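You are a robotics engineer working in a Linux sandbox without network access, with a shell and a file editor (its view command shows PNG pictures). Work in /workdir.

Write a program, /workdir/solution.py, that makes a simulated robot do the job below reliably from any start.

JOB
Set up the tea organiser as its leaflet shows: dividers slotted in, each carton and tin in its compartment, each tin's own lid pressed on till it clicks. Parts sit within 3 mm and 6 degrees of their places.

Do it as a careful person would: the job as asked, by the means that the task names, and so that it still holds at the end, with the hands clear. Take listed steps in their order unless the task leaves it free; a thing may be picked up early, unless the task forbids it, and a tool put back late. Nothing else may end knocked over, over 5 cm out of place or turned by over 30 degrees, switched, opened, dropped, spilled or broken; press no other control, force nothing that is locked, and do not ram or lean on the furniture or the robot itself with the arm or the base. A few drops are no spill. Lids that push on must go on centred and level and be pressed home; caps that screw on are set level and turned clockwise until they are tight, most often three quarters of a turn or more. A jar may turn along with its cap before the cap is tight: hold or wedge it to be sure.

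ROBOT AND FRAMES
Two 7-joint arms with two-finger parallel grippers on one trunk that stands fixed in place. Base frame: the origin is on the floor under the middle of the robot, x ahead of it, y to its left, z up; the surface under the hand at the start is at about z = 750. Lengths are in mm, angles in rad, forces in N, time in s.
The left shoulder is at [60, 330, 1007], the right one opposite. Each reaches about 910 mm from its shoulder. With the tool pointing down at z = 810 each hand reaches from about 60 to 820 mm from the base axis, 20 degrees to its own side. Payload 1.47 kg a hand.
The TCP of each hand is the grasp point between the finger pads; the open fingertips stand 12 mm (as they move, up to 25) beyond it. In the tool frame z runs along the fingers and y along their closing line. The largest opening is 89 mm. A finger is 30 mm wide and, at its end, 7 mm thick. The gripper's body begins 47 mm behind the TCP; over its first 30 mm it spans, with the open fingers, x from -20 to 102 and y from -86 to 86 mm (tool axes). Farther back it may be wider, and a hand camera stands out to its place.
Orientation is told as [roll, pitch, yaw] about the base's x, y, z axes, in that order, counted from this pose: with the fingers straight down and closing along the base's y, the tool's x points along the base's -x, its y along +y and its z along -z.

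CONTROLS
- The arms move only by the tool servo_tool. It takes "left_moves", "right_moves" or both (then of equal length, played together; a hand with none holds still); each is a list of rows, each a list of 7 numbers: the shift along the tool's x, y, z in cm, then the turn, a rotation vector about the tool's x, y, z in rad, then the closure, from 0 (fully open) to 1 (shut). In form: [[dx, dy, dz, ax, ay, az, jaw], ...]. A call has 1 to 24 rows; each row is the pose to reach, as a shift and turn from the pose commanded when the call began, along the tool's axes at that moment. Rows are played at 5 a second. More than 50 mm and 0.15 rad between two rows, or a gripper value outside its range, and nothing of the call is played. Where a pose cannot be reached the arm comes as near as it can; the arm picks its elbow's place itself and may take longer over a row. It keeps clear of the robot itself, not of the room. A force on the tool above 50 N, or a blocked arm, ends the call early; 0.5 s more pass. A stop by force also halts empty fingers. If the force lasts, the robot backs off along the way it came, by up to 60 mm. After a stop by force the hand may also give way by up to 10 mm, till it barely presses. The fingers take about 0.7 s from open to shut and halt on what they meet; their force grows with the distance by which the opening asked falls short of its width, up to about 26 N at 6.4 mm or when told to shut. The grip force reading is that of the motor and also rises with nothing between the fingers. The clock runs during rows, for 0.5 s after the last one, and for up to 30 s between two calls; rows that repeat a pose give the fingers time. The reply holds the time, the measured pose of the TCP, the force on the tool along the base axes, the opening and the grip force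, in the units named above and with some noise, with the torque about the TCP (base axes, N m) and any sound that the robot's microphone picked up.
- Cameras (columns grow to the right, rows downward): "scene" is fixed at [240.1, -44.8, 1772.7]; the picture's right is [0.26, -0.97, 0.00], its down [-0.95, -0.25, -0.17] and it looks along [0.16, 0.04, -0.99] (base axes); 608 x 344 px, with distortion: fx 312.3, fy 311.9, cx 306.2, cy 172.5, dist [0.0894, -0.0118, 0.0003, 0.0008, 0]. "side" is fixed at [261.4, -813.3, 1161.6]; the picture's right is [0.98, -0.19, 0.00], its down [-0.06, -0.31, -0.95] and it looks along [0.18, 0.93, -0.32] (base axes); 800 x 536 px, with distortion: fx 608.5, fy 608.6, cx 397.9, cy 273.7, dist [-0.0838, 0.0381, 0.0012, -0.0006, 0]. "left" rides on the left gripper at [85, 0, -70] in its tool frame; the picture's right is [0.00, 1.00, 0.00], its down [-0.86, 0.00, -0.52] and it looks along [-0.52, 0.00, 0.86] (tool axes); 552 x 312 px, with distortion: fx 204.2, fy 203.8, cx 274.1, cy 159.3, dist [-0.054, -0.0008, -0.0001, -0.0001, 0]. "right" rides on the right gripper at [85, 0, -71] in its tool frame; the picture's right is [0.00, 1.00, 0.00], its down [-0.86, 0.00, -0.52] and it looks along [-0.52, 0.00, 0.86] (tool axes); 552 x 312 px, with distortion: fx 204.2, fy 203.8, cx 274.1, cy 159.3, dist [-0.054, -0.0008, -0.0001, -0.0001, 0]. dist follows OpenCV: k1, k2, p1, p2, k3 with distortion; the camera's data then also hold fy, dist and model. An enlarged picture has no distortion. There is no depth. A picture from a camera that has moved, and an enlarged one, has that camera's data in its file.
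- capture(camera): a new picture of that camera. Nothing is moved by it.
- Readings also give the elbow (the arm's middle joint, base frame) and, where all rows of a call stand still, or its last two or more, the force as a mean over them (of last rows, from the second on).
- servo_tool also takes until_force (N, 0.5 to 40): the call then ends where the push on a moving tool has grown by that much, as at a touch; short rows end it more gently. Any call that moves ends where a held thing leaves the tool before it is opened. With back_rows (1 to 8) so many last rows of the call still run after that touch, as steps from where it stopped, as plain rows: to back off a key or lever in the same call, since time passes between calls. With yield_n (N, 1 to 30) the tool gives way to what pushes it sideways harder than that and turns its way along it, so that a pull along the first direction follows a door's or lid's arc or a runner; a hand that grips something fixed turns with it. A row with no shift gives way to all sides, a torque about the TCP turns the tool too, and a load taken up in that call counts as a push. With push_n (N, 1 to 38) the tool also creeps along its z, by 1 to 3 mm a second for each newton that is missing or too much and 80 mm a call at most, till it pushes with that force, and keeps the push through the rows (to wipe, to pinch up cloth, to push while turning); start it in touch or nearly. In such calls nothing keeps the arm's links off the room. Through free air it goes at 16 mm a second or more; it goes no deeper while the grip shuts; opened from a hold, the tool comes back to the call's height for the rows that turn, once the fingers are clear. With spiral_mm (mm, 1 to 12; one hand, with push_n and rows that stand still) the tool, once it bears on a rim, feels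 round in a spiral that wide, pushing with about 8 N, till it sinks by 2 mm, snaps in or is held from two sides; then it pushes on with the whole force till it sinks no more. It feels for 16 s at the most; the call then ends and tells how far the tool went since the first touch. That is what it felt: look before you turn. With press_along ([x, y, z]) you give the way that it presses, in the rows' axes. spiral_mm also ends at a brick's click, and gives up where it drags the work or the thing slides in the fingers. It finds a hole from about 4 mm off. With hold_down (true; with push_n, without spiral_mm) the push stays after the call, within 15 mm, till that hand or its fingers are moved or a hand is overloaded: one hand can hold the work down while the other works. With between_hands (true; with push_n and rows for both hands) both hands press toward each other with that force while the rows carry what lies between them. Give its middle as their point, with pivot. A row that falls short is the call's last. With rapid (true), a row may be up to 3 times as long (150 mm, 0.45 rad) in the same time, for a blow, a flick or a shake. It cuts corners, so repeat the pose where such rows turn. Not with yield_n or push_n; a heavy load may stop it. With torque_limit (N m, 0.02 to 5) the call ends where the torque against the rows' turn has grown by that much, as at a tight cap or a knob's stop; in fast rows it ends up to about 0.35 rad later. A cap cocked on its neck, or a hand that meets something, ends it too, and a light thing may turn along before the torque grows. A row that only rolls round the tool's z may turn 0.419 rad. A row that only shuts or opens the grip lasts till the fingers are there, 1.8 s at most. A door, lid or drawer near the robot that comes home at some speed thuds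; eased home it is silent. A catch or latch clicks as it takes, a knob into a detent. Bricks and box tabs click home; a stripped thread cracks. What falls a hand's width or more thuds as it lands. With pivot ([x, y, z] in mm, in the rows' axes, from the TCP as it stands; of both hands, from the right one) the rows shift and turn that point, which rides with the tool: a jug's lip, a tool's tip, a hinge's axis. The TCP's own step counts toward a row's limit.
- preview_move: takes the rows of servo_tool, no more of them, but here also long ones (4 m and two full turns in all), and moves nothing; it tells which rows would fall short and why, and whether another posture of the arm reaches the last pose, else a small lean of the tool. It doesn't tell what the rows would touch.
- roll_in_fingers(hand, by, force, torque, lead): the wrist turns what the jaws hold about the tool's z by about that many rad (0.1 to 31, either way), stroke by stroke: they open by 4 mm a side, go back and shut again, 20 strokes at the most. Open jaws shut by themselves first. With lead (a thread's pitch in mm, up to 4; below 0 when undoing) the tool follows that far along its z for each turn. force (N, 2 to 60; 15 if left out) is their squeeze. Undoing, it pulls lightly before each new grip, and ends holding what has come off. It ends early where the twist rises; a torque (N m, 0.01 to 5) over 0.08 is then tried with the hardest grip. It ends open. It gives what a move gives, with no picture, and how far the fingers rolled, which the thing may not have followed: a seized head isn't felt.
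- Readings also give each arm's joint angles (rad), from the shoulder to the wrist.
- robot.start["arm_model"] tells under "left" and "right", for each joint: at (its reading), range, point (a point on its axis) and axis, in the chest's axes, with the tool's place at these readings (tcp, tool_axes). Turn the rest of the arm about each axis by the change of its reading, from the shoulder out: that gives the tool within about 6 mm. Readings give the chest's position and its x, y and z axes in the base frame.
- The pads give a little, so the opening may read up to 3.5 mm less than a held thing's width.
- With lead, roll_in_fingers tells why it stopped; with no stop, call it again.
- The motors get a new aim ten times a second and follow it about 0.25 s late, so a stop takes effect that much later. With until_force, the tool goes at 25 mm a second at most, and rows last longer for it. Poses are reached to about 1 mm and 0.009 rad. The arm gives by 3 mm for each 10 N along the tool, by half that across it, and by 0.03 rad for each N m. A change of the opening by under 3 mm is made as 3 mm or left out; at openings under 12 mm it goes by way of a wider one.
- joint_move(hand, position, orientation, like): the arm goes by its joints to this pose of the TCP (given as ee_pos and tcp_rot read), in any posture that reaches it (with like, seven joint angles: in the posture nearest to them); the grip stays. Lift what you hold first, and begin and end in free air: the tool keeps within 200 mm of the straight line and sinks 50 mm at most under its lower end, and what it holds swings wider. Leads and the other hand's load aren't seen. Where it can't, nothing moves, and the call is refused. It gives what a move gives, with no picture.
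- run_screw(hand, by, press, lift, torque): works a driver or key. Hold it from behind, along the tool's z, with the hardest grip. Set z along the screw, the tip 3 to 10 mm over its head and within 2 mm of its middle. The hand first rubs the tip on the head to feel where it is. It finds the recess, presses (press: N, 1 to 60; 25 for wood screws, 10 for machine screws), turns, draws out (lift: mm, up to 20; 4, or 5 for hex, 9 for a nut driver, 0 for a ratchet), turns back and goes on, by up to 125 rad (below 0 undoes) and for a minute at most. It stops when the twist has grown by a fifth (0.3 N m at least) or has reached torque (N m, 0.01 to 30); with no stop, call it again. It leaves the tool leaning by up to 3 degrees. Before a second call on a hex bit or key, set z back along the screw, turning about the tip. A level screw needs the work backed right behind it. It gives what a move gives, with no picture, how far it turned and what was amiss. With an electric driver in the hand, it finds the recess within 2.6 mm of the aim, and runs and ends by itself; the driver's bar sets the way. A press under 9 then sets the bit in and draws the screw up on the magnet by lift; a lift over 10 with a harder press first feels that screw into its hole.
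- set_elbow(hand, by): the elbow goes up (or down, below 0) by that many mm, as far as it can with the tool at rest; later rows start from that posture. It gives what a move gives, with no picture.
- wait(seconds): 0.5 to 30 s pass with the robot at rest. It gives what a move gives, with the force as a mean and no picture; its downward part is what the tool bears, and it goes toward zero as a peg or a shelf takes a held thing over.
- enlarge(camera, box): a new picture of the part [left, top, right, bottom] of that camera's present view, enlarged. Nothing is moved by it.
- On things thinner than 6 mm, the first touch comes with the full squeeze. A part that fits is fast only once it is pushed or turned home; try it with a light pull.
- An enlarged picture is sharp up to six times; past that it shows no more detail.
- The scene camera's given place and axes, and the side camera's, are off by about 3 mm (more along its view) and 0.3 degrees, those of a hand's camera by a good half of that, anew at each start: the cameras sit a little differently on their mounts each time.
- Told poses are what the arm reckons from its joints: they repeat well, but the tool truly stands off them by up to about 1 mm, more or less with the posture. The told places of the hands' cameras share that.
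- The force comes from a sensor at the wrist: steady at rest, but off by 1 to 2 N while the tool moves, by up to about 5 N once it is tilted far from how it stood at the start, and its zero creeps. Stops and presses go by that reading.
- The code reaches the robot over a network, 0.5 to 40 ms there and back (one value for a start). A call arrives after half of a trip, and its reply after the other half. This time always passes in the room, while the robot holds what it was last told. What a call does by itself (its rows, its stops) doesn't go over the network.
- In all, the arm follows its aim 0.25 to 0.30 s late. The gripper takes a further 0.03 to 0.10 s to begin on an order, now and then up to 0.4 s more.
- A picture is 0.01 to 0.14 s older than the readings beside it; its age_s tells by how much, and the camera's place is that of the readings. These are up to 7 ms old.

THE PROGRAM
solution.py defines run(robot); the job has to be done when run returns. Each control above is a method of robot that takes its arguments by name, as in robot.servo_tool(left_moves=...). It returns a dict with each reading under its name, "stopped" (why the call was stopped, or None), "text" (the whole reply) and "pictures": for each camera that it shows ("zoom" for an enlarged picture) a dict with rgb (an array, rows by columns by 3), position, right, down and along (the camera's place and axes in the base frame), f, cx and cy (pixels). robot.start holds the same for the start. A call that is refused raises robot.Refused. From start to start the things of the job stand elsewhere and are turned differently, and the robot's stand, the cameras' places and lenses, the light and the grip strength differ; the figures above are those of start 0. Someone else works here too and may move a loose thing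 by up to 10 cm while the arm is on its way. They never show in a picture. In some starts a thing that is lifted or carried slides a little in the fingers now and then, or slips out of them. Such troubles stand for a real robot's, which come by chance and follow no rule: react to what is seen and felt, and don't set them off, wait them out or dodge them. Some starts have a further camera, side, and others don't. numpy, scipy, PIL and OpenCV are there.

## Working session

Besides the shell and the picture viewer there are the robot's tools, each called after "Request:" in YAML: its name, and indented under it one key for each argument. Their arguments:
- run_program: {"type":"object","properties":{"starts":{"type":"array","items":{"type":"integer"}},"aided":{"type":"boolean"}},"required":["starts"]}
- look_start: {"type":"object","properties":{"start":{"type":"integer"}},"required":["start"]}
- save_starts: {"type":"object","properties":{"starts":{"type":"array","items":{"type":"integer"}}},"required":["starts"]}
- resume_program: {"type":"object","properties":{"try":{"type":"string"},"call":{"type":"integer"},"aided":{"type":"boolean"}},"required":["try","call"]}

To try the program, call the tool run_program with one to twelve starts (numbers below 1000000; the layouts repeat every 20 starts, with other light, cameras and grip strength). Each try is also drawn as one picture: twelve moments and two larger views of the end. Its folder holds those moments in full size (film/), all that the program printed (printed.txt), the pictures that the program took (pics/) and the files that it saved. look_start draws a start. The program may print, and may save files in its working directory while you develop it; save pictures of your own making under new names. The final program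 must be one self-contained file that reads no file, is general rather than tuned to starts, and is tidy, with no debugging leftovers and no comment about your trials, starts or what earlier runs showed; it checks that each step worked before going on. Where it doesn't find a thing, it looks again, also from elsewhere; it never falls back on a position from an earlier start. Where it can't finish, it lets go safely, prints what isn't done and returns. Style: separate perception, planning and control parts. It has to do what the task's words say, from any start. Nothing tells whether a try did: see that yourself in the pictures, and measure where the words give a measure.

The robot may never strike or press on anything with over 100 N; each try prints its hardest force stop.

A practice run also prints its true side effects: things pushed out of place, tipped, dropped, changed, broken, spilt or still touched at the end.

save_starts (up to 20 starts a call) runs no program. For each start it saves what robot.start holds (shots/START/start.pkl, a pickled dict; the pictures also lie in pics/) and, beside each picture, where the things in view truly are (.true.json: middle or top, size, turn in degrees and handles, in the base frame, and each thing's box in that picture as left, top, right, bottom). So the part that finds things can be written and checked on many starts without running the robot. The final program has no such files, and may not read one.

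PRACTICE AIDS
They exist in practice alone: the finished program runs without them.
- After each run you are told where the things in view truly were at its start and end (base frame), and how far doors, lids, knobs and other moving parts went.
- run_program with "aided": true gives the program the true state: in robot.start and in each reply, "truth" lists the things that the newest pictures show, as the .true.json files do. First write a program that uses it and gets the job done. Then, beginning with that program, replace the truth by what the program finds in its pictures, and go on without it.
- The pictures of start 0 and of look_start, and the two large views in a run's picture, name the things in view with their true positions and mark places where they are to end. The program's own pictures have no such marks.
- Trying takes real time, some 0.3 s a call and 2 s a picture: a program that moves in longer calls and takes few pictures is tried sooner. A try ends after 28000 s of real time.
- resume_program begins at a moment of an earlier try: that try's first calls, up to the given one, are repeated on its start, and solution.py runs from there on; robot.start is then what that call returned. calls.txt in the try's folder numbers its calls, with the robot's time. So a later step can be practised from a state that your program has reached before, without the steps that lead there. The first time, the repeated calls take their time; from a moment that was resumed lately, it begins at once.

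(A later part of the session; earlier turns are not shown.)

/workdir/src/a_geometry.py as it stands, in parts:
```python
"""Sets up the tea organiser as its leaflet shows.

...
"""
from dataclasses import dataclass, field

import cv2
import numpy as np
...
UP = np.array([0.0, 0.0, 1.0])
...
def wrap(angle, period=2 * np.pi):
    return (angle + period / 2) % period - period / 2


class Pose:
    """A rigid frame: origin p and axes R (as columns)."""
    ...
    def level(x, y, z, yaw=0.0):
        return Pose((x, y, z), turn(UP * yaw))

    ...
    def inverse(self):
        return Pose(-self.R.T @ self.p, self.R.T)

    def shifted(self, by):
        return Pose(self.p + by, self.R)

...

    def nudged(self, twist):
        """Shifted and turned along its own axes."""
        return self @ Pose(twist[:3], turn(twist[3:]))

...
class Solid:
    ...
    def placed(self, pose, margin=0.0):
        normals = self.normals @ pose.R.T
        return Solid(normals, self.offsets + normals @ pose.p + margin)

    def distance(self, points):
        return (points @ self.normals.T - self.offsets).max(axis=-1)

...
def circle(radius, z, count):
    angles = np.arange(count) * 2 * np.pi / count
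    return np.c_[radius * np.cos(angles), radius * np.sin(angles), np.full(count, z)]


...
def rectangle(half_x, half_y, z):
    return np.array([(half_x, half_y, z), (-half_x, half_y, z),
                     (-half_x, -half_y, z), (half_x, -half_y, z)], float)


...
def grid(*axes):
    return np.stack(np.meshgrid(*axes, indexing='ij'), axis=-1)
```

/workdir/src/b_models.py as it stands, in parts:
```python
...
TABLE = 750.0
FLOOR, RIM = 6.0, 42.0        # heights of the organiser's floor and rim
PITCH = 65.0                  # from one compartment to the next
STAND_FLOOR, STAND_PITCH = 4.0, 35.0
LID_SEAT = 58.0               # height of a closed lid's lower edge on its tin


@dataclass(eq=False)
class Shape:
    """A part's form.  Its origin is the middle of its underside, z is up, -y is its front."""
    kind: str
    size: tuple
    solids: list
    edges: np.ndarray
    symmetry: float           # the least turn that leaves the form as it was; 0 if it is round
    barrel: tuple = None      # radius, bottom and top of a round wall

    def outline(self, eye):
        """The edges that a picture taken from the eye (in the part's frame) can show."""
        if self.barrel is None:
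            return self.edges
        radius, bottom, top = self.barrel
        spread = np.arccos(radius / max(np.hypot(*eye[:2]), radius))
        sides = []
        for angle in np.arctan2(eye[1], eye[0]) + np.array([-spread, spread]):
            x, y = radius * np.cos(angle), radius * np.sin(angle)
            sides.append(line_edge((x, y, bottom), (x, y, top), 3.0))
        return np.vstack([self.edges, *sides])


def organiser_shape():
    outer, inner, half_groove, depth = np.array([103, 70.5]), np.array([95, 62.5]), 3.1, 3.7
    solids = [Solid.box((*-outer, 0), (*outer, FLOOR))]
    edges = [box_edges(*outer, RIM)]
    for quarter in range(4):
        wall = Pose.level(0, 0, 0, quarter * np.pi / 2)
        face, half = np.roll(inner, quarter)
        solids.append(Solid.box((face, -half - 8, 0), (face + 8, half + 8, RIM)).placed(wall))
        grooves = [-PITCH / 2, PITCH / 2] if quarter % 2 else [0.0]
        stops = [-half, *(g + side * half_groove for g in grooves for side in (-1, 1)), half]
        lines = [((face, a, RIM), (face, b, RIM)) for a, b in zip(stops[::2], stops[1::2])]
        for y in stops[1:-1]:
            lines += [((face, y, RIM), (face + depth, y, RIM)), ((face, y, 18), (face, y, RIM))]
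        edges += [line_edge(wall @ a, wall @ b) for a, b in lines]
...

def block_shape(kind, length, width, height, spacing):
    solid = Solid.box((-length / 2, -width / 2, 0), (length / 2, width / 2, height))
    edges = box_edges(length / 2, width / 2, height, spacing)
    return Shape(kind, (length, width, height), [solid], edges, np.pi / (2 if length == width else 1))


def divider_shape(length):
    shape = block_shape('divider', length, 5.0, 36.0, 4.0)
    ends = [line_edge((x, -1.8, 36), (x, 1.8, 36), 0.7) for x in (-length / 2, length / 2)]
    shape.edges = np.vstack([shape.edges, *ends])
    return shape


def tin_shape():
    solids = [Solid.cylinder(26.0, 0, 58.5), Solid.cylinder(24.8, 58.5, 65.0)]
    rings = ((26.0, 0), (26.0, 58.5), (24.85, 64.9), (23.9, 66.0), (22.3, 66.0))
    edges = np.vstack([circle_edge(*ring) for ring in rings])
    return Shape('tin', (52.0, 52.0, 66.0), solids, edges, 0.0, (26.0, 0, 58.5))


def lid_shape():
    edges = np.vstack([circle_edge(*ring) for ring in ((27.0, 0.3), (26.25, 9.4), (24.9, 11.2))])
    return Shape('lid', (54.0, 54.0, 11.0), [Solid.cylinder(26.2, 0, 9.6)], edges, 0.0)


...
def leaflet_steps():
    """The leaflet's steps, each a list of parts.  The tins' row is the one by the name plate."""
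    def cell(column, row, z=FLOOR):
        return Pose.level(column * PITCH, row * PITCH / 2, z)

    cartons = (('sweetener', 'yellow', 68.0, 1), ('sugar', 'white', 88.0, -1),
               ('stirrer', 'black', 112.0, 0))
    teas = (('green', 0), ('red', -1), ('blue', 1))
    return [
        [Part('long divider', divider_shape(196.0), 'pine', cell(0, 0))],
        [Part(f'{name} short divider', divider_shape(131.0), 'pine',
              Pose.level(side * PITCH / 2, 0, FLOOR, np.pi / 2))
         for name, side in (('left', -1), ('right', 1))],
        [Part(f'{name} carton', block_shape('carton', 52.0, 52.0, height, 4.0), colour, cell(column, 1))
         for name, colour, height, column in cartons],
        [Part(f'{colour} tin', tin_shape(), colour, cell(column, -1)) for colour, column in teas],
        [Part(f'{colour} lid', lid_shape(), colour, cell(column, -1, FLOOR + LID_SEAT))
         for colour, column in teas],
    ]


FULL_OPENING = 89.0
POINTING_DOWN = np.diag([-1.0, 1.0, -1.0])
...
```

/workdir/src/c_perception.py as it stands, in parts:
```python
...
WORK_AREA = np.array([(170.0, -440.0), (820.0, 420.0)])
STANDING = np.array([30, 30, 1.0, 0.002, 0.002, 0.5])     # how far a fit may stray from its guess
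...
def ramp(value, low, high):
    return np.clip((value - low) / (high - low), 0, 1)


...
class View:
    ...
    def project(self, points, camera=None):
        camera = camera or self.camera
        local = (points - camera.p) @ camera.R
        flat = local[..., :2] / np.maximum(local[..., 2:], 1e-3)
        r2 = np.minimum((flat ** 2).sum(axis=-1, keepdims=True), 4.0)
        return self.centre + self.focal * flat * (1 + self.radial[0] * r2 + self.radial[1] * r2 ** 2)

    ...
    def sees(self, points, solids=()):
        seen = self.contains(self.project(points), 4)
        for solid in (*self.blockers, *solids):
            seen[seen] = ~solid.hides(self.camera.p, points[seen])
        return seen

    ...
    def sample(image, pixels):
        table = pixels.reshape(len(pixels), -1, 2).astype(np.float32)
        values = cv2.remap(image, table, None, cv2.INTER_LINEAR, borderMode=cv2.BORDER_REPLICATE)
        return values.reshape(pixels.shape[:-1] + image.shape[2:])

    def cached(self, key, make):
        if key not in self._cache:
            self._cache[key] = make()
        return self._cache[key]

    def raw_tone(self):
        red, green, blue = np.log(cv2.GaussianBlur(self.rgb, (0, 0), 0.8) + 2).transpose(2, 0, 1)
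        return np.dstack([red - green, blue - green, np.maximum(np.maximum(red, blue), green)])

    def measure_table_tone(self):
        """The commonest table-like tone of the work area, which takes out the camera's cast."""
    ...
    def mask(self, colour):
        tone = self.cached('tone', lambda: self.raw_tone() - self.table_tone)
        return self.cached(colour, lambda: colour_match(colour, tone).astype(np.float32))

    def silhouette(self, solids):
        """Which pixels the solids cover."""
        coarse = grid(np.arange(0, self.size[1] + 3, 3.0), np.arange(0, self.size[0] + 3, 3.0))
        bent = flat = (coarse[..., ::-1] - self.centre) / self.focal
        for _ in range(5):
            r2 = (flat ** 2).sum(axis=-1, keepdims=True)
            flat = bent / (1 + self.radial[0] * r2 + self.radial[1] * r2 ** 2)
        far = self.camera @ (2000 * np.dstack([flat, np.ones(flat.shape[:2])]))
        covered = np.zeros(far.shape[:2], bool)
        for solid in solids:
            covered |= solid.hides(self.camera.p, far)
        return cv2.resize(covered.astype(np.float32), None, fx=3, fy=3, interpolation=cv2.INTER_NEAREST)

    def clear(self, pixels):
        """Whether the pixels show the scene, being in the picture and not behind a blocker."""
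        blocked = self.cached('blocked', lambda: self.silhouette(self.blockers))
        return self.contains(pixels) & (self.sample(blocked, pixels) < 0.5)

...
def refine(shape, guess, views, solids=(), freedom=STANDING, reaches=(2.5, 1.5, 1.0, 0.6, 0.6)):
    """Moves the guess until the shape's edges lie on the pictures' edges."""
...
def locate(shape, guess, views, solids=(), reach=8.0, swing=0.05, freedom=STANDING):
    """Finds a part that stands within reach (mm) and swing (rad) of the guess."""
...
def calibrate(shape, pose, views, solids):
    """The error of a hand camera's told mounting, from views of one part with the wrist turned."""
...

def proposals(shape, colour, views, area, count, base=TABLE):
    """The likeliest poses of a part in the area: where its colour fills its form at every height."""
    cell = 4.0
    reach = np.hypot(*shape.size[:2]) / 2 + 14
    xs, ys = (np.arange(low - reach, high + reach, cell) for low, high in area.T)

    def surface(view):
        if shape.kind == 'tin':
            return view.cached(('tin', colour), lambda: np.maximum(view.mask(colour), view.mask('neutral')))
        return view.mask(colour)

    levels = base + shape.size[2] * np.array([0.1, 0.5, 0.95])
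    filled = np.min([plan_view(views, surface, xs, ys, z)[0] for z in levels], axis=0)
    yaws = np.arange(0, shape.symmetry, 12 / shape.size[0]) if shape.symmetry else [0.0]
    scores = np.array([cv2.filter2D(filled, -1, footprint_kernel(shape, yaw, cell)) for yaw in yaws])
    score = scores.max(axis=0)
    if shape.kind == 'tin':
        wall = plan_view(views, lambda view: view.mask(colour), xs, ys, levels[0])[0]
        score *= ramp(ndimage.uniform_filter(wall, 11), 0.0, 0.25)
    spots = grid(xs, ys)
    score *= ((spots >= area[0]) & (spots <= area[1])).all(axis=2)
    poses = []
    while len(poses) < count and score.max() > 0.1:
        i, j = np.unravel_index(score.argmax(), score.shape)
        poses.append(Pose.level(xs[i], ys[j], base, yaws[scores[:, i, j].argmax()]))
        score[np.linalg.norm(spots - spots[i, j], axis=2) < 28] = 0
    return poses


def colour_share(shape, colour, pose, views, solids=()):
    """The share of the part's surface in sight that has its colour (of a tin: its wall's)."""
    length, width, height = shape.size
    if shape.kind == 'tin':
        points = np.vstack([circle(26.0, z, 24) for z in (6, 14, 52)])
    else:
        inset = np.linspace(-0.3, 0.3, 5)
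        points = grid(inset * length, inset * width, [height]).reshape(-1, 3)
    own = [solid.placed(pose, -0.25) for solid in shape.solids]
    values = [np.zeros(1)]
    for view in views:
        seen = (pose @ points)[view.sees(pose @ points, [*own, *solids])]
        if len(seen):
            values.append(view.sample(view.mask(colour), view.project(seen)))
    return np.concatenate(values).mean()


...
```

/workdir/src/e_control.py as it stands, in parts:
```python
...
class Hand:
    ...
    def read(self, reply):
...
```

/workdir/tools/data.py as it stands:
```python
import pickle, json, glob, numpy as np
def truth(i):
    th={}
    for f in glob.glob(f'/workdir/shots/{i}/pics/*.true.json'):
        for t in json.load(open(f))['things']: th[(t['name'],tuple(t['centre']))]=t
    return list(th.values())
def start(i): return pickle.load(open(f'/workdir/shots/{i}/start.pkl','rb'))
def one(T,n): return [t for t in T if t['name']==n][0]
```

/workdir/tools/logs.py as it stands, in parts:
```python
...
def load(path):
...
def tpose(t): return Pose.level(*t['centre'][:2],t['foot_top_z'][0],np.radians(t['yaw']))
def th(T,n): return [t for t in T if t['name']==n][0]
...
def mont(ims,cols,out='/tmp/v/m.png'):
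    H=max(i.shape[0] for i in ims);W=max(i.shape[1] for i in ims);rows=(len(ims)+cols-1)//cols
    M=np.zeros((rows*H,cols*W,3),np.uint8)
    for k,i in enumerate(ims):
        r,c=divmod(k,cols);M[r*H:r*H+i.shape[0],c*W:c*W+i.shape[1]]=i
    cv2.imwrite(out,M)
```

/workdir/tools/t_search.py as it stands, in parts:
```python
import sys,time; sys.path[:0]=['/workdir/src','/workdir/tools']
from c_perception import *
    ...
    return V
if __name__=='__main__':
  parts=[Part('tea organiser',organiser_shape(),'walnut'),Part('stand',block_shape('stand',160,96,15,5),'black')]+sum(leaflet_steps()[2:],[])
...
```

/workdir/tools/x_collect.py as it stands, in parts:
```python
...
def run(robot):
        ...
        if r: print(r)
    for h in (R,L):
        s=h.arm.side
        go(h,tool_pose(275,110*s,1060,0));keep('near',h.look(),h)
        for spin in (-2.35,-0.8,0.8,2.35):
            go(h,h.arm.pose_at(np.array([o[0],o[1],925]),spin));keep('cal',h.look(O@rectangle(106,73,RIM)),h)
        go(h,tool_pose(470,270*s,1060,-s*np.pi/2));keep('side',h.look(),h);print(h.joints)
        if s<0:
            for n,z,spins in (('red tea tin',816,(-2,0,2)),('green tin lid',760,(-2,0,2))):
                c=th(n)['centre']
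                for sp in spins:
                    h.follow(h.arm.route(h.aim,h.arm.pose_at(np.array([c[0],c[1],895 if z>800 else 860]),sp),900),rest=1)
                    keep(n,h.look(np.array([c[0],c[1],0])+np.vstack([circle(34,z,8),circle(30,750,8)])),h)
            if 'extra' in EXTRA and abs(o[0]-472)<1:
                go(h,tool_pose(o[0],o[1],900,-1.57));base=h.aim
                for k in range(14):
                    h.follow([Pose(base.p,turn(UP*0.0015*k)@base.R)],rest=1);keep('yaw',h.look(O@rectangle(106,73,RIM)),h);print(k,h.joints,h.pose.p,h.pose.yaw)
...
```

View /tmp/v/m.png

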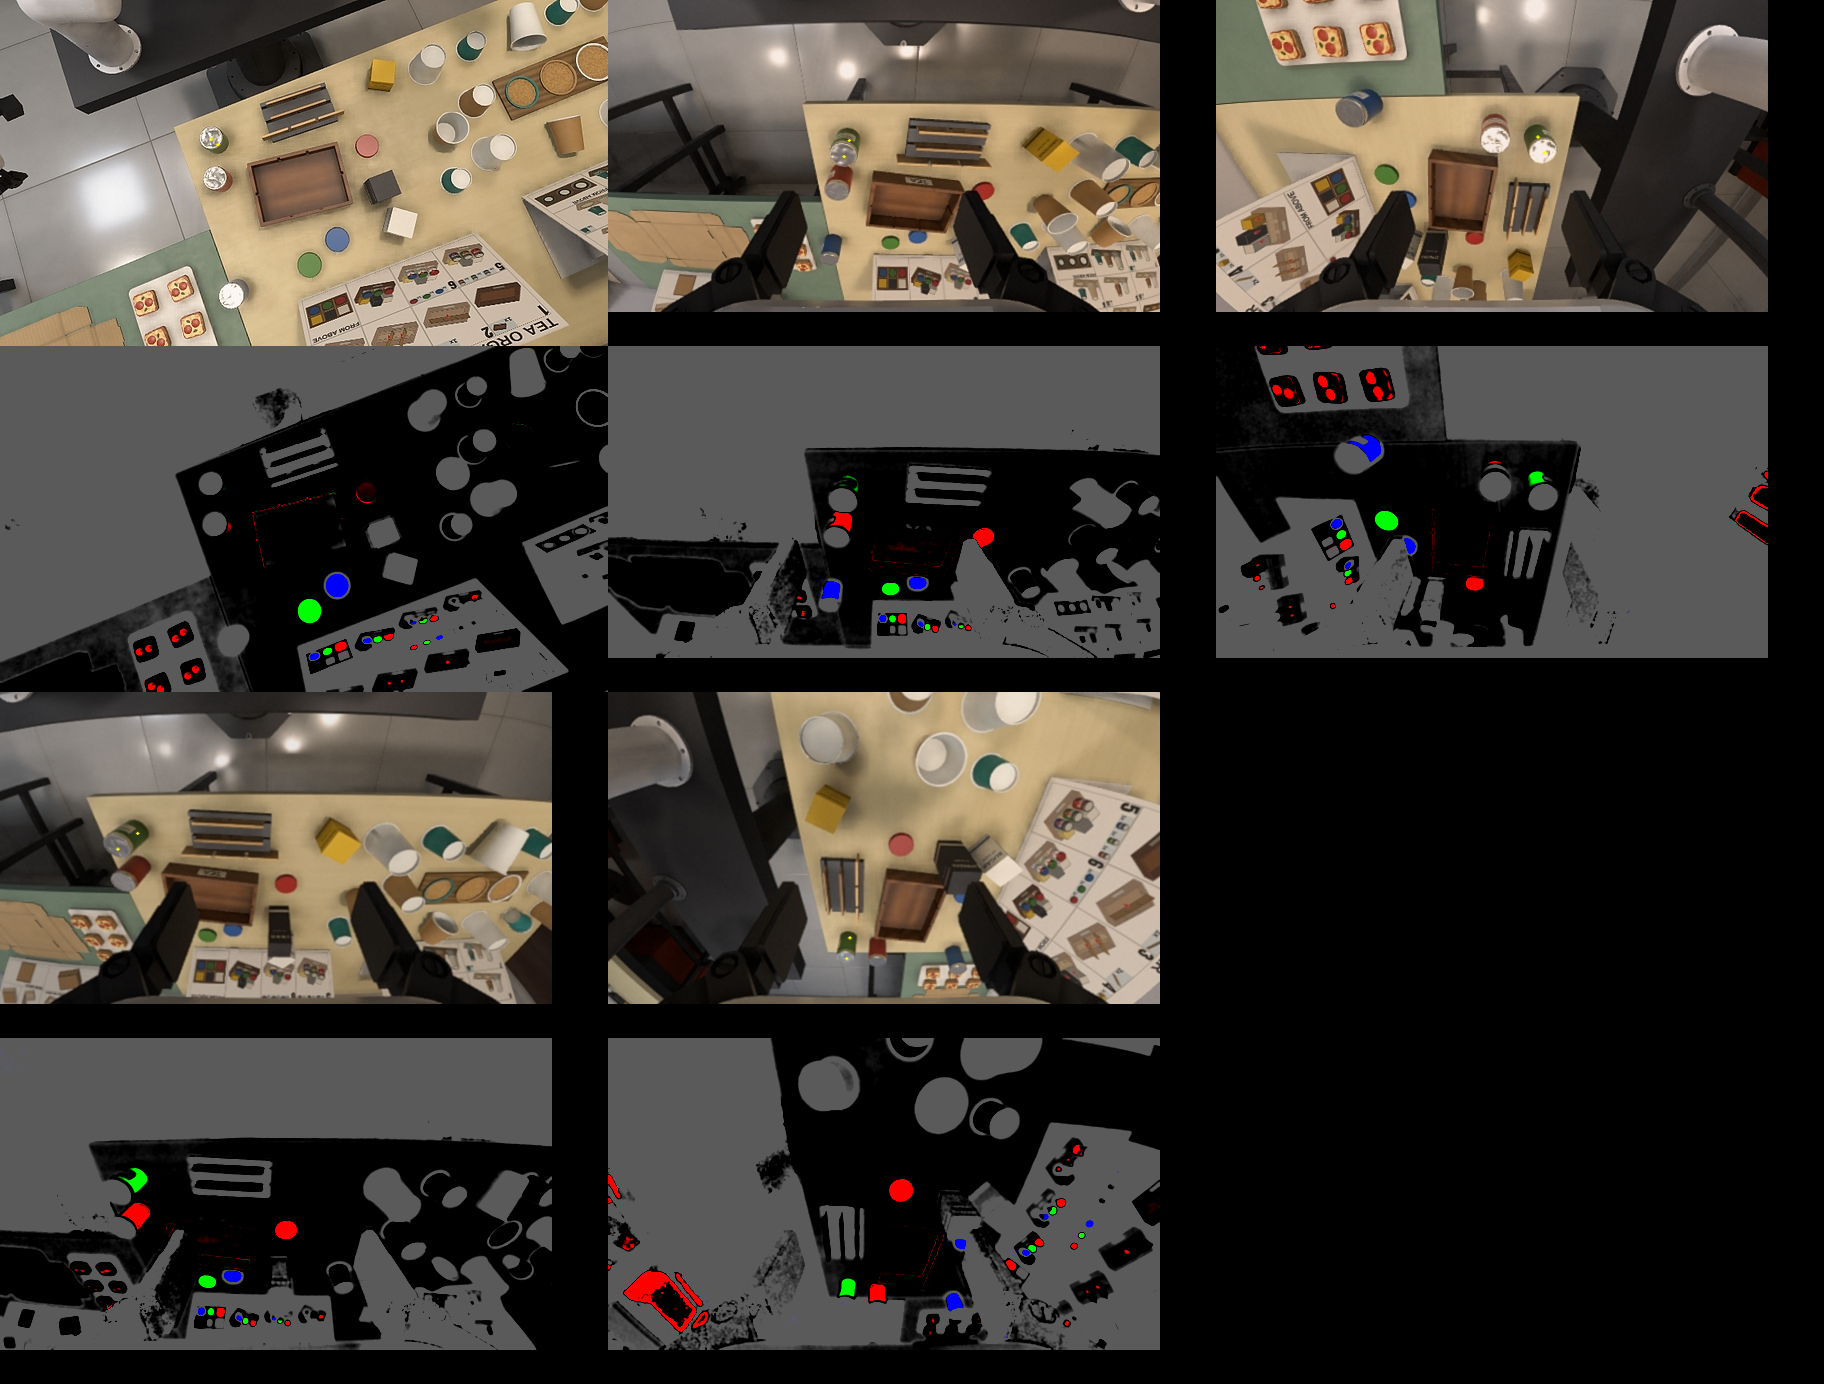

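```bash
cd /workdir && python3 - <<'E'
s=open('src/b_models.py').read()
s=s.replace('''LID_SEAT = 58.0               # height of a closed lid's lower edge on its tin
''','''LID_SEAT = 58.0               # height of a closed lid's lower edge on its tin
LABEL_SPAN = 1.15             # a tin's label reaches so far to either side of the tin's front
''')
s=s.replace('''        return np.vstack([self.edges, *sides])

''','''        return np.vstack([self.edges, *sides])

    @cached_property
    def crown(self):
        """Points all over the part's top."""
        spans = (np.linspace(-size / 2, size / 2, int(size / 4) + 2) for size in self.size[:2])
        spots = grid(*spans, [0.0]).reshape(-1, 3)
        tops = [(solid, spots + UP * solid.offsets[solid.normals[:, 2].argmax()]) for solid in self.solids]
        return np.vstack([self.edges[:, :3], *(top[solid.distance(top) < 0.1] for solid, top in tops)])

    def corners(self, margin=0.0):
        length, width, height = self.size
        return np.vstack([rectangle(length / 2 + margin, width / 2 + margin, z) for z in (0, height)])

''',1)
a=s.index('@dataclass(eq=False)\nclass Part');b=s.index('FULL_OPENING =')
s=s[:a]+'''@dataclass(eq=False)
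class Part:
    name: str
    shape: Shape
    colour: str
    home: 'Part' = None       # the part that the leaflet puts it in or on
    place: Pose = None        # where, in that part's frame
    holder: 'Part' = None     # the part that it now rests in or on; None for the table or a hand
    pose: Pose = None         # where it was last seen, in the base frame

    @property
    def kind(self):
        return self.shape.kind

    def solids(self, margin=0.0):
        return [solid.placed(self.pose, margin) for solid in self.shape.solids]


def leaflet_steps(organiser):
    """The leaflet's steps, each a list of parts.  The tins' row is the one by the name plate."""
    def cell(column, row, yaw=0.0):
        return Pose.level(column * PITCH, row * PITCH / 2, FLOOR, yaw)

    long = [Part('long divider', divider_shape(196.0), 'pine', organiser, cell(0, 0))]
    short = [Part(f'{name} short divider', divider_shape(131.0), 'pine', organiser, cell(column, 0, np.pi / 2))
             for name, column in (('left', -0.5), ('right', 0.5))]
    cartons = [Part(f'{name} carton', block_shape('carton', 52.0, 52.0, height), colour, organiser, cell(column, 1))
               for name, colour, height, column in (('sweetener', 'yellow', 68.0, 1), ('sugar', 'white', 88.0, -1),
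                                                    ('stirrer', 'black', 112.0, 0))]
    tins = [Part(f'{colour} tin', tin_shape(), colour, organiser, cell(column, -1))
            for colour, column in (('green', 0), ('red', -1), ('blue', 1))]
    lids = [Part(f'{tin.colour} lid', lid_shape(), tin.colour, tin, Pose(UP * LID_SEAT)) for tin in tins]
    return [long, short, cartons, tins, lids]


'''+s[b:]
s=s.replace('def block_shape(kind, length, width, height, spacing):','def block_shape(kind, length, width, height):').replace('height, spacing)\n    return Shape(kind','height, 4.0)\n    return Shape(kind').replace("length, 5.0, 36.0, 4.0)","length, 5.0, 36.0)")
open('src/b_models.py','w').write(s)

s=open('src/a_geometry.py').read()
s=s.replace('from dataclasses import dataclass, field\n','from dataclasses import dataclass\nfrom functools import cached_property\n')
s=s.replace('''    def nudged(self''','''    def levelled(self, z):
        return Pose.level(*self.p[:2], z, self.yaw)

    def nudged(self''')
open('src/a_geometry.py','w').write(s)

s=open('src/c_perception.py').read()
a=s.index('def colour_share')
s=s[:a]+'''def colour_share(part, pose, views, solids=()):
    """The share of the part's surface in sight that has its colour (of a tin: its wall's)."""
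    length, width, height = part.shape.size
    if part.kind == 'tin':
        points = np.vstack([circle(26.0, z, 24) for z in (12, 20, 52, 55)])
        normals = points * (1, 1, 0) / 26.0
    else:
        inset = np.linspace(-0.3, 0.3, 5)
        points = grid(inset * length, inset * width, [height]).reshape(-1, 3)
        normals = np.tile(UP, (len(points), 1))
    points, normals = pose @ points, normals @ pose.R.T
    own = [solid.placed(pose, -0.25) for solid in part.shape.solids]
    matching, total = 0.0, 1e-6
    for view in views:
        rays = view.camera.p - points
        facing = np.maximum((rays * normals).sum(axis=1), 0) / np.linalg.norm(rays, axis=1)
        weights = facing ** 3 * view.sees(points, [*own, *solids])
        matching += weights @ view.sample(view.mask(part.colour), view.project(points))
        total += weights.sum()
    return matching / total


def search(part, views, area, solids=(), tries=4):
    """The best fit of a part anywhere in the area, or None."""
    best, best_merit = None, 0.2
    for guess in proposals(part.shape, part.colour, views, area, solids, tries):
        fit = locate(part.shape, guess, views, solids, reach=14.0, swing=24 / part.shape.size[0])
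        merit = fit.support * min(1.0, colour_share(part, fit.pose, views, solids) / 0.3)
        if merit > best_merit:
            best, best_merit = fit, merit
    return best


# ---- Markings ----------------------------------------------------------------------------

def patch_contrast(view, patch, surround, solids):
    """How much each column of points in the patch differs in hue from its column in the surround."""
    points = np.concatenate([patch, surround], axis=1)
    seen = view.sees(points.reshape(-1, 3), solids).reshape(points.shape[:2]).all(axis=1)
    tones = view.sample(view.cached('raw', view.raw_tone), view.project(points))[..., :2]
    inside, outside = np.split(tones, [patch.shape[1]], axis=1)
    return np.linalg.norm(inside.mean(axis=1) - outside.mean(axis=1), axis=1), seen


def plate_contrast(pose, views, solids):
    """How clearly a name plate stands out on the organiser's front wall; 0 if none sees that wall."""
    patch = grid([0.0], np.arange(-20, 21, 4.0), [-70.8], [14, 21, 28]).reshape(1, -1, 3)
    surround = grid([0.0], [-70, -60, -50, 50, 60, 70], [-70.8], [14, 21, 28]).reshape(1, -1, 3)
    contrasts = [0.0]
    for view in views:
        ray = pose.inverse() @ view.camera.p - patch[0].mean(axis=0)
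        contrast, seen = patch_contrast(view, pose @ patch[..., 1:], pose @ surround[..., 1:], solids)
        if seen[0] and -ray[1] > 0.15 * np.linalg.norm(ray):
            contrasts.append(contrast[0])
    return max(contrasts)


def read_label(pose, views, solids):
    """The yaw at which a tin's label is its front, or None if the views leave that open."""
    count = 240
    outward = circle(1, 0, count)
    patch, surround = (pose.p + 26.0 * outward[:, None] + np.outer(levels, UP)
                       for levels in ((26.5, 27.5, 44.5, 45.5), (19, 21, 51, 53)))
    evidence = np.zeros(count)
    for view in views:
        toward = (view.camera.p - pose.p) * (1, 1, 0)
        contrast, seen = patch_contrast(view, patch, surround, solids)
        facing = outward @ toward > 0.72 * np.linalg.norm(toward)
        evidence += (2 * ramp(contrast, 0.08, 0.2) - 1) * (seen & facing)
    angles = np.arange(count) * 2 * np.pi / count
    scores = (abs(wrap(angles[:, None] - angles)) < LABEL_SPAN) @ evidence
    rivals = abs(wrap(angles - angles[scores.argmax()])) > 0.12
    if scores.max() < scores[rivals].max() + 2.5:
        return None
    return np.angle(np.exp(1j * angles[scores > scores.max() - 1]).sum()) + np.pi / 2


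# ---- The scene ---------------------------------------------------------------------------

class Scene:
    """What is known of the table: the kit's parts, and the tops of whatever else stands about."""

    def __init__(self):
        self.organiser = Part('organiser', organiser_shape(), 'walnut')
        self.stand = Part('stand', block_shape('stand', 160.0, 96.0, 15.0), 'black')
        self.steps = leaflet_steps(self.organiser)
        self.parts = [self.organiser, self.stand, *(part for step in self.steps for part in step)]
        self.clutter = np.zeros((0, 3))

    def of_kind(self, *kinds):
        return [part for kind in kinds for part in self.parts if part.kind == kind]

    def known(self, *without):
        return [part for part in self.parts if part.pose and part not in without]

    def solids(self, *without):
        return [solid for part in self.known(*without) for solid in part.solids(-0.25)]

    def obstacles(self, *without):
        return np.vstack([self.clutter, *(part.pose @ part.shape.crown for part in self.known(*without))])

    def move(self, part, pose):
        """Gives the part a new pose, and so all that rests in it."""
        for rider in self.parts:
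            if rider.holder is part:
                self.move(rider, pose @ (part.pose.inverse() @ rider.pose))
        part.pose = pose

    def sight(self, part, views, reach=8.0, freedom=STANDING):
        """Looks for the part close to where it should be, and returns the fit if it is there."""
        solids = self.solids(part)
        swing = reach / part.shape.size[0] * 2
        fit = locate(part.shape, part.pose, views, solids, reach, swing, freedom)
        coloured = part.kind not in ('lid', 'carton') or colour_share(part, fit.pose, views, solids) > 0.2
        if fit.support < 0.55 or fit.count < 20 or not coloured:
            return None
        self.move(part, fit.pose.levelled(part.pose.p[2]))
        return fit

    def find(self, part, views, area=WORK_AREA):
        """Searches the area for a part that stands on the table."""
        riders = [other for other in self.parts if other.holder is part]
        fit = search(part, views, area, self.solids(part, *riders))
        if fit is None or fit.support < 0.5:
            return False
        yaw = fit.pose.yaw
        if part.pose and part.shape.symmetry:
            yaw = part.pose.yaw + wrap(yaw - part.pose.yaw, part.shape.symmetry)
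        self.move(part, Pose.level(*fit.pose.p[:2], TABLE, yaw))
        return True

    def find_dividers(self, views):
        """Tells which of the stand's three slots holds the long divider."""
        long, *short = self.of_kind('divider')
        slots = [self.stand.pose @ Pose((0, k * STAND_PITCH, STAND_FLOOR)) for k in (-1, 0, 1)]
        slots.sort(key=lambda slot: np.linalg.norm(slot.p - self.organiser.pose.p))
        supports = [refine(long.shape, slot, views, self.solids(long, *short)).support for slot in slots]
        slots.insert(0, slots.pop(int(np.argmax(supports))))
        for divider, slot in zip([long, *short], slots):
            divider.pose, divider.holder = slot, self.stand

    def find_front(self, views):
        """Turns the organiser's frame so that its front is the wall with the name plate."""
        poses = [self.organiser.pose @ Pose.level(0, 0, 0, yaw) for yaw in (0, np.pi)]
        contrasts = [plate_contrast(pose, views, self.solids()) for pose in poses]
        self.organiser.pose = poses[int(np.argmax(contrasts))]
        return max(contrasts) > max(0.12, 2 * min(contrasts))

    def map_clutter(self, views):
        """Carves away all space through which a view shows the table or a known part."""
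        cell, layer = 5.0, 10.0
        voxels = grid(*(np.arange(low, high + 40, cell) for low, high in WORK_AREA.T),
                      TABLE + np.arange(layer, 200, layer))
        free = np.zeros(voxels.shape[:3])
        for view in views:
            pixels = view.project(voxels)
            known = view.silhouette([solid for part in self.known() for solid in part.solids(4.0)])
            bare = np.maximum(view.mask('table'), view.mask('mat'))
            free += view.clear(pixels) * np.maximum(view.sample(bare, pixels), 0.5 * view.sample(known, pixels))
        filled = ndimage.binary_opening(free < 0.75, np.ones((3, 3, 1)))
        for k in range(1, filled.shape[2]):
            filled[:, :, k] &= ndimage.binary_dilation(filled[:, :, k - 1], iterations=2)
        tops = voxels[:, :, 0].copy()
        tops[..., 2] = (filled * (voxels[..., 2] + layer / 2)).max(axis=2)
        self.clutter = tops[filled.any(axis=2)]
'''
s=s.replace('def proposals(shape, colour, views, area, count, base=TABLE):','def proposals(shape, colour, views, area, solids, count):').replace('levels = base + shape','levels = TABLE + shape').replace('ys[j], base,','ys[j], TABLE,')
s=s.replace('''    poses = []
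    while len(poses)''','''    for solid in solids:
        score *= solid.distance(grid(xs, ys, [TABLE + 5])[:, :, 0]) > 15
    poses = []
    while len(poses)''')
s=s.replace("lambda: self.raw_tone() - self.table_tone","lambda: self.cached('raw', self.raw_tone) - self.table_tone")
s=s.replace("patch = grid([0.0], np.arange(-20, 21, 4.0), [-70.8], [14, 21, 28]).reshape(1, -1, 3)","patch = grid(np.arange(-20, 21, 4.0), [-70.8], [14, 21, 28]).reshape(1, -1, 3)")
s=s.replace("surround = grid([0.0], [-70,","surround = grid([-70,").replace("pose @ patch[..., 1:], pose @ surround[..., 1:]","pose @ patch, pose @ surround")
open('src/c_perception.py','w').write(s)
E
cat > tools/t_survey.py <<'E'
import sys,time;sys.path.insert(0,'/workdir/tools')
from logs import *
def tname(p): return {'organiser':'tea organiser','carton':p.name,'tin':p.colour+' tea tin','lid':p.colour+' tin lid','divider':'long divider' if 'long' in p.name else 'short divider'}.get(p.kind)
def err(p,T):
    ts=[tpose(t) for t in T if t['name']==tname(p)]
    if not ts or not p.pose: return None
    t=min(ts,key=lambda t:np.linalg.norm(t.p-p.pose.p))
    return np.r_[(p.pose.p-t.p)[:2],np.degrees(wrap(p.pose.yaw-t.yaw,(2*np.pi if p.kind=='organiser' else p.shape.symmetry) or 1e-9))].round(1)
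def draw(S,T):
    im=np.full((700,880,3),255,np.uint8)
    px=lambda P:np.c_[440-P[:,1],860-P[:,0]].astype(int)
    for q,z in zip(px(S.clutter),S.clutter[:,2]): cv2.rectangle(im,tuple(q-2),tuple(q+2),tuple(int(c) for c in cv2.applyColorMap(np.uint8([[min(255,(z-750)*1.3)]]),cv2.COLORMAP_JET)[0,0]),-1)
    for p in S.known():
        for q in px(p.pose@p.shape.edges[:,:3]): cv2.circle(im,tuple(q),1,(0,0,0),-1)
    for t in T:
        if 'cup' in t['name']: cv2.circle(im,tuple(px(np.array([t['centre']]))[0]),int(t['size'][0]/2),(255,0,255),2)
    return im
if __name__=='__main__':
  ims=[]
  for f in sys.argv[1:]:
    V,T=load(f);S=Scene();t0=time.time()
    sv=[v for v in V if v.tag in('scene','near','side')]
    for v in sv: v.table_tone=v.measure_table_tone()
    S.find(S.organiser,sv);t1=time.time()
    for h in ('left','right'):
        c,ft=calibrate(S.organiser.shape,S.organiser.pose,[v for v in V if v.tag=='cal' and v.hand==h],[]);S.organiser.pose=ft.pose.levelled(750)
        for v in V:
            if v.hand==h:v.camera=v.told.nudged(c)
    v=sv[0];v.camera=v.camera.shifted(S.organiser.pose.p-locate(S.organiser.shape,S.organiser.pose,[v],reach=12,freedom=np.array([30,30,.01,.001,.001,.5])).pose.p)
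    for p in S.of_kind('stand','lid','carton','tin'): S.find(p,sv)
    S.find_dividers(sv);allv=sv+[v for v in V if v.tag=='cal']
    print([plate_contrast(S.organiser.pose@Pose.level(0,0,0,y),allv,S.solids()) for y in (0,np.pi)],S.find_front(allv));t2=time.time()
    S.map_clutter(sv);print(t1-t0,t2-t1,time.time()-t2)
    print([(p.name,err(p,T)) for p in S.parts])
    r=[p for p in S.parts if p.name=='red tin'][0]
    vs=[v for v in V if v.tag=='red tea tin'];S.sight(r,vs)
    print(th(T,'red tea tin')['yaw'],[(lambda y:y and np.degrees(wrap(y)))(read_label(r.pose,w,S.solids(r))) for w in [[v] for v in vs]+[vs]])
    ims.append(draw(S,T))
  mont(ims,2)
E
python3 tools/t_survey.py runs/007_start{0,7}/log.pkl
```

```text
[0.0, np.float32(0.3890911)] True
4.247781038284302 11.034906387329102 1.0670835971832275
[('organiser', array([0.5, 0.5, 0.2])), ('stand', None), ('long divider', array([-0.8, -0.8, -0.2])), ('left short divider', array([-0.8, -1.2, -0.2])), ('right short divider', array([-0.8, -0.7, -0.2])), ('sweetener carton', array([-0.9, -0.5, -0.2])), ('sugar carton', array([-1.1, -1.7,  1.6])), ('stirrer carton', array([-0.3, -1.7, -0.4])), ('green tin', array([-0.6, -1.7,  0. ])), ('red tin', array([-0.1, -1.9, -0. ])), ('blue tin', array([ 0. , -1.8, -0. ])), ('green lid', array([-0.1, -1.4,  0. ])), ('red lid', array([-0.1, -0.4,  0. ])), ('blue lid', array([-0.6, -0.8,  0. ]))]
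-86.0 [np.float64(-88.50000000000001), None, np.float64(-84.00000000000004), np.float64(-86.25000000000003)]
[0.0, np.float32(0.40837926)] True
4.2462780475616455 14.22256350517273 1.4223175048828125
[('organiser', array([-0.4,  0.9, -0.4])), ('stand', None), ('long divider', array([-1.2,  1. , -0.4])), ('left short divider', array([-1.2,  1.1, -0.4])), ('right short divider', array([-1.1,  1.1, -0.4])), ('sweetener carton', array([-0.5,  1. , -0.2])), ('sugar carton', array([-0.3,  0.1,  1.3])), ('stirrer carton', array([ 0.5, -0.7,  0.5])), ('green tin', array([-1.3, -0.1, -0. ])), ('red tin', array([-1.3, -0. , -0. ])), ('blue tin', array([ 0.3,  0.6, -0. ])), ('green lid', array([-0.3,  0.5, -0. ])), ('red lid', array([-0.7,  0.9,  0. ])), ('blue lid', array([-0.5, -0.4,  0. ]))]
-9.0 [None, None, None, None]
```

View /tmp/v/m.png

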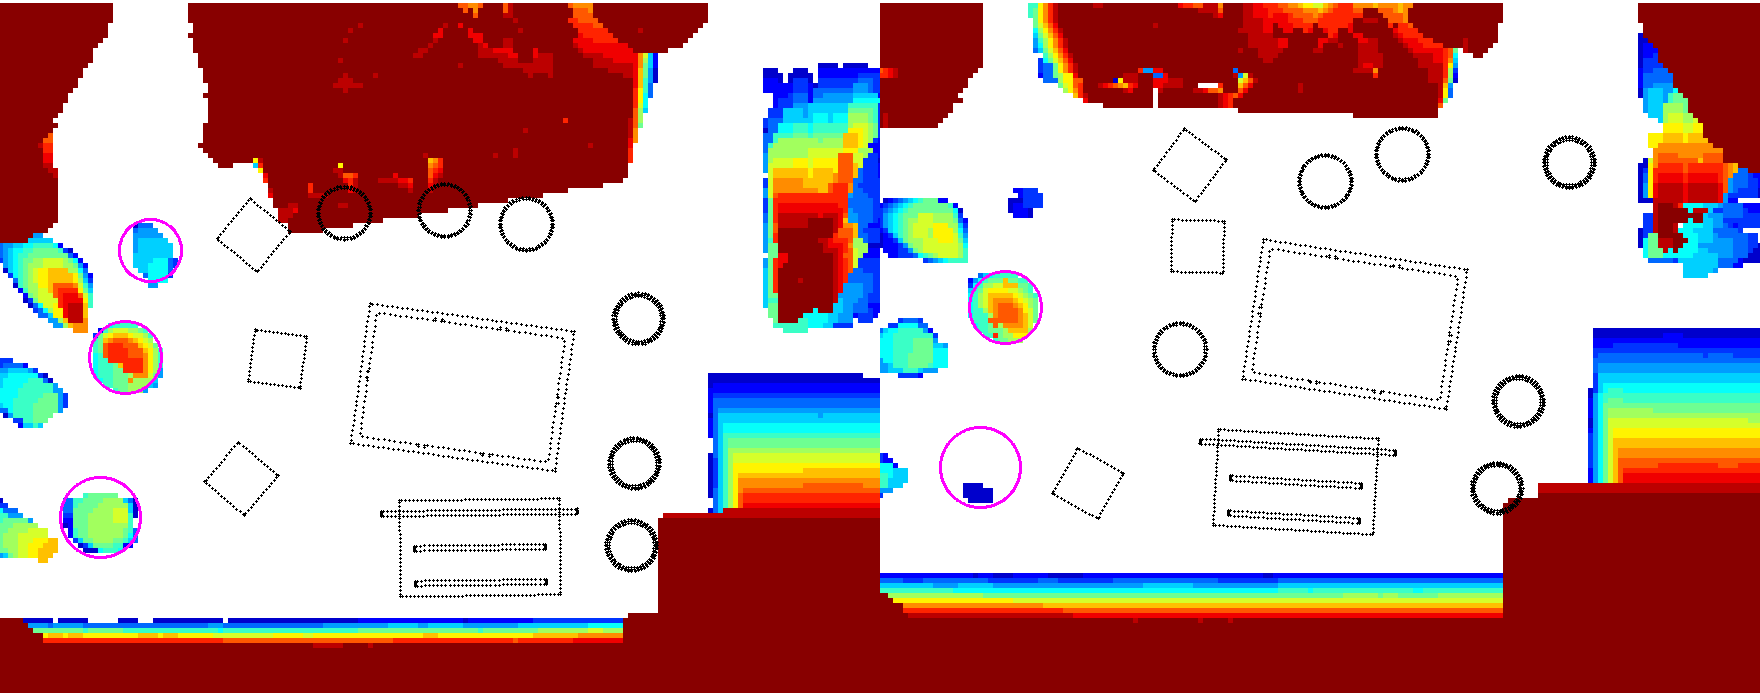

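```bash
cd /workdir && python3 - <<'E'
s=open('src/c_perception.py').read()
a=s.index('    def map_clutter')
s=s[:a]+'''    def map_clutter(self, views):
        """Marks the space over the table through which hardly any view shows the table."""
        cell, layer = 5.0, 12.0
        voxels = grid(*(np.arange(low, high + 60, cell) for low, high in WORK_AREA.T),
                      TABLE + np.arange(0, 100, layer))
        table, bare, count = np.zeros((3, *voxels.shape[:3]))
        for view in views:
            pixels = view.project(voxels)
            known = view.silhouette([solid for part in self.known() for solid in part.solids(4.0)])
            telling = view.clear(pixels) & (view.sample(known, pixels) < 0.5)
            table += telling * view.sample(view.mask('table'), pixels)
            bare += telling * view.sample(np.maximum(view.mask('table'), view.mask('mat')), pixels)
            count += telling
        top = ndimage.binary_opening(table[:, :, 0] > 0.7 * np.maximum(count[:, :, 0], 2), iterations=2)
        extent = cv2.fillConvexPoly(np.zeros(top.shape, np.uint8), cv2.convexHull(np.argwhere(top)[:, ::-1]), 1)
        filled = bare < 0.3 * count
        feet = ndimage.binary_opening(filled[:, :, 1] & ndimage.binary_erosion(extent, iterations=3), iterations=2)
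        filled &= ndimage.binary_dilation(feet, iterations=2)[..., None]
        tops = voxels[:, :, 0].copy()
        tops[..., 2] = (filled * (voxels[..., 2] + layer / 2)).max(axis=2)
        self.clutter = tops[filled.any(axis=2)]
'''
a=s.index('def read_label');b=s.index('# ---- The scene')
s=s[:a]+'''def read_label(pose, views, solids):
    """The likeliest yaw at which a tin's label is its front, and whether the views settle it."""
    count = 240
    outward = circle(1, 0, count)
    patch, surround = (pose.p + 26.0 * outward[:, None] + np.outer(levels, UP)
                       for levels in ((26.5, 27.5, 44.5, 45.5), (19, 21, 51, 53)))
    evidence = np.zeros(count)
    for view in views:
        toward = (view.camera.p - pose.p) * (1, 1, 0)
        contrast, seen = patch_contrast(view, patch, surround, solids)
        facing = outward @ toward > 0.72 * np.linalg.norm(toward)
        evidence += (2 * ramp(contrast, 0.08, 0.2) - 1) * (seen & facing)
    angles = np.arange(count) * 2 * np.pi / count
    scores = (abs(wrap(angles[:, None] - angles)) < LABEL_SPAN) @ evidence
    middle = np.angle(np.exp(1j * angles[scores > scores.max() - 1]).sum())
    rivals = abs(wrap(angles - middle)) > 0.12
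    return middle + np.pi / 2, scores.max() > scores[rivals].max() + 2.5


'''+s[b:]
open('src/c_perception.py','w').write(s)
s=open('tools/t_survey.py').read()
s=s.replace("(lambda y:y and np.degrees(wrap(y)))","(lambda y:(round(np.degrees(wrap(y[0]))),bool(y[1])))").replace("    print([(p.name,err(p,T)) for p in S.parts])\n","    print('worst',max(np.abs(err(p,T)).max() for p in S.parts if p.kind!='stand'))\n")
open('tools/t_survey.py','w').write(s)
E
python3 tools/t_survey.py runs/007_start{0,7}/log.pkl
python3 - <<'E'
import sys;sys.path.insert(0,'/workdir/tools')
from logs import *
import data
for i in range(20):
    T=data.truth(i);out=[]
    for t in T:
        if any(k in t['name'] for k in ('lid','carton','tea tin')):
            for u in T:
                if 'cup' in u['name'] or 'coaster' in u['name']:
                    d=np.hypot(*(np.array(t['centre'][:2])-u['centre'][:2]))-u['size'][0]/2
                    if d<(112 if 'lid' in t['name'] else 62): out.append((t['name'],int(d),int(u['foot_top_z'][1]-750)))
    tins=[np.array(t['centre'][:2]) for t in T if 'tea tin' in t['name']]
    print(i,out,'tin gap',int(min(np.linalg.norm(a-b) for k,a in enumerate(tins) for b in tins[:k])-52),'nearest',int(min(np.linalg.norm(a-[60,-330]) for a in tins)))
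E
```

```text
[0.0, np.float32(0.3890911)] True
3.3453357219696045 8.5762460231781 0.75874924659729
worst 1.9
-86.0 [(-89, True), (-68, False), (-84, True), (-86, True)]
[0.0, np.float32(0.40837926)] True
2.781649351119995 9.676729202270508 0.9532346725463867
worst 1.3
-9.0 [(42, False), (-72, False), (-8, False), (-15, False)]
0 [] tin gap 29 nearest 290
1 [] tin gap 37 nearest 350
2 [] tin gap 59 nearest 359
3 [('sugar carton', 54, 78)] tin gap 46 nearest 255
4 [('blue tin lid', 100, 78)] tin gap 27 nearest 315
5 [] tin gap 60 nearest 236
6 [('blue tin lid', 97, 60)] tin gap 53 nearest 265
7 [] tin gap 36 nearest 348
8 [] tin gap 80 nearest 358
9 [] tin gap 40 nearest 239
10 [] tin gap 36 nearest 405
11 [] tin gap 41 nearest 367
12 [] tin gap 58 nearest 259
13 [] tin gap 40 nearest 284
14 [] tin gap 41 nearest 330
15 [] tin gap 67 nearest 312
16 [('blue tin lid', 102, 78), ('blue tin lid', 72, 60)] tin gap 38 nearest 221
17 [] tin gap 52 nearest 257
18 [] tin gap 34 nearest 284
19 [] tin gap 31 nearest 374
```

View /tmp/v/m.png

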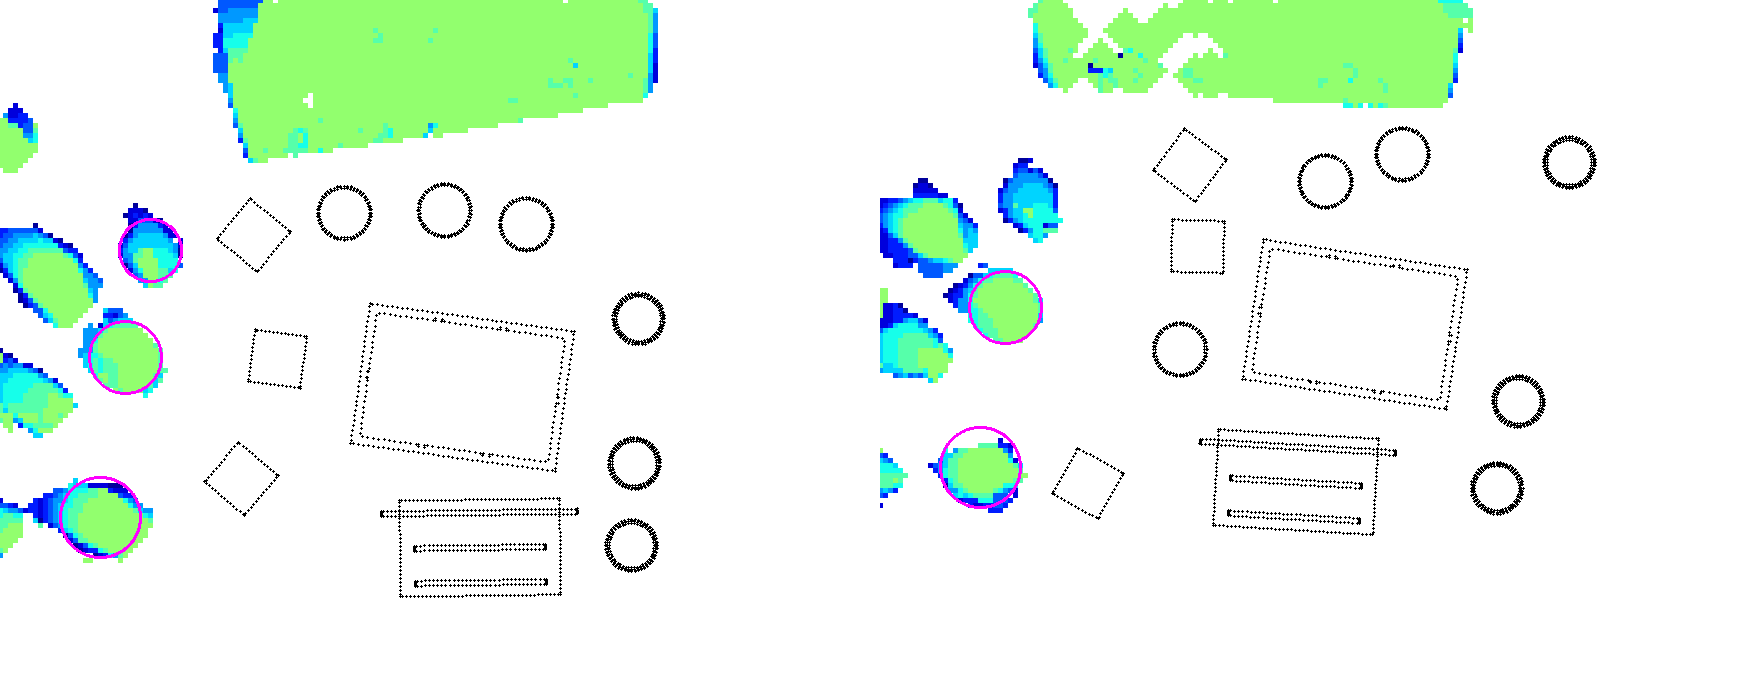

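```bash
cd /workdir && python3 - <<'E'
import sys;sys.path.insert(0,'/workdir/tools')
from logs import *
for s in (0,7):
    V,T=load(f'runs/007_start{s}/log.pkl')
    sv=[v for v in V if v.tag in('scene','near','side')]
    xs=np.arange(680,900,2.);ys=np.arange(-80,80,2.);zs=np.arange(750,1000,4.)
    P=grid(xs,ys,zs);G=[];W=[]
    for v in sv:
        g=np.log(v.rgb.mean(2)+10);g=cv2.GaussianBlur(g,(0,0),1.2)-cv2.GaussianBlur(g,(0,0),5);px=v.project(P)
        W.append(v.clear(px));G.append(v.sample(g,px)*W[-1])
    c=sum(np.clip(G[i]*G[j],-.03,.03) for i in range(5) for j in range(i)).mean(1)
    c=ndimage.uniform_filter1d(c,5,axis=0)
    print([(int(x),int(zs[c[i].argmax()])) for i,x in enumerate(xs) if i%6==0])
E
```

```text
[(680, 754), (692, 822), (704, 810), (716, 882), (728, 782), (740, 774), (752, 786), (764, 810), (776, 822), (788, 822), (800, 838), (812, 838), (824, 830), (836, 822), (848, 810), (860, 902), (872, 818), (884, 806), (896, 798)]
[(680, 750), (692, 750), (704, 818), (716, 754), (728, 750), (740, 802), (752, 794), (764, 786), (776, 778), (788, 786), (800, 802), (812, 822), (824, 834), (836, 830), (848, 822), (860, 818), (872, 810), (884, 806), (896, 802)]
```

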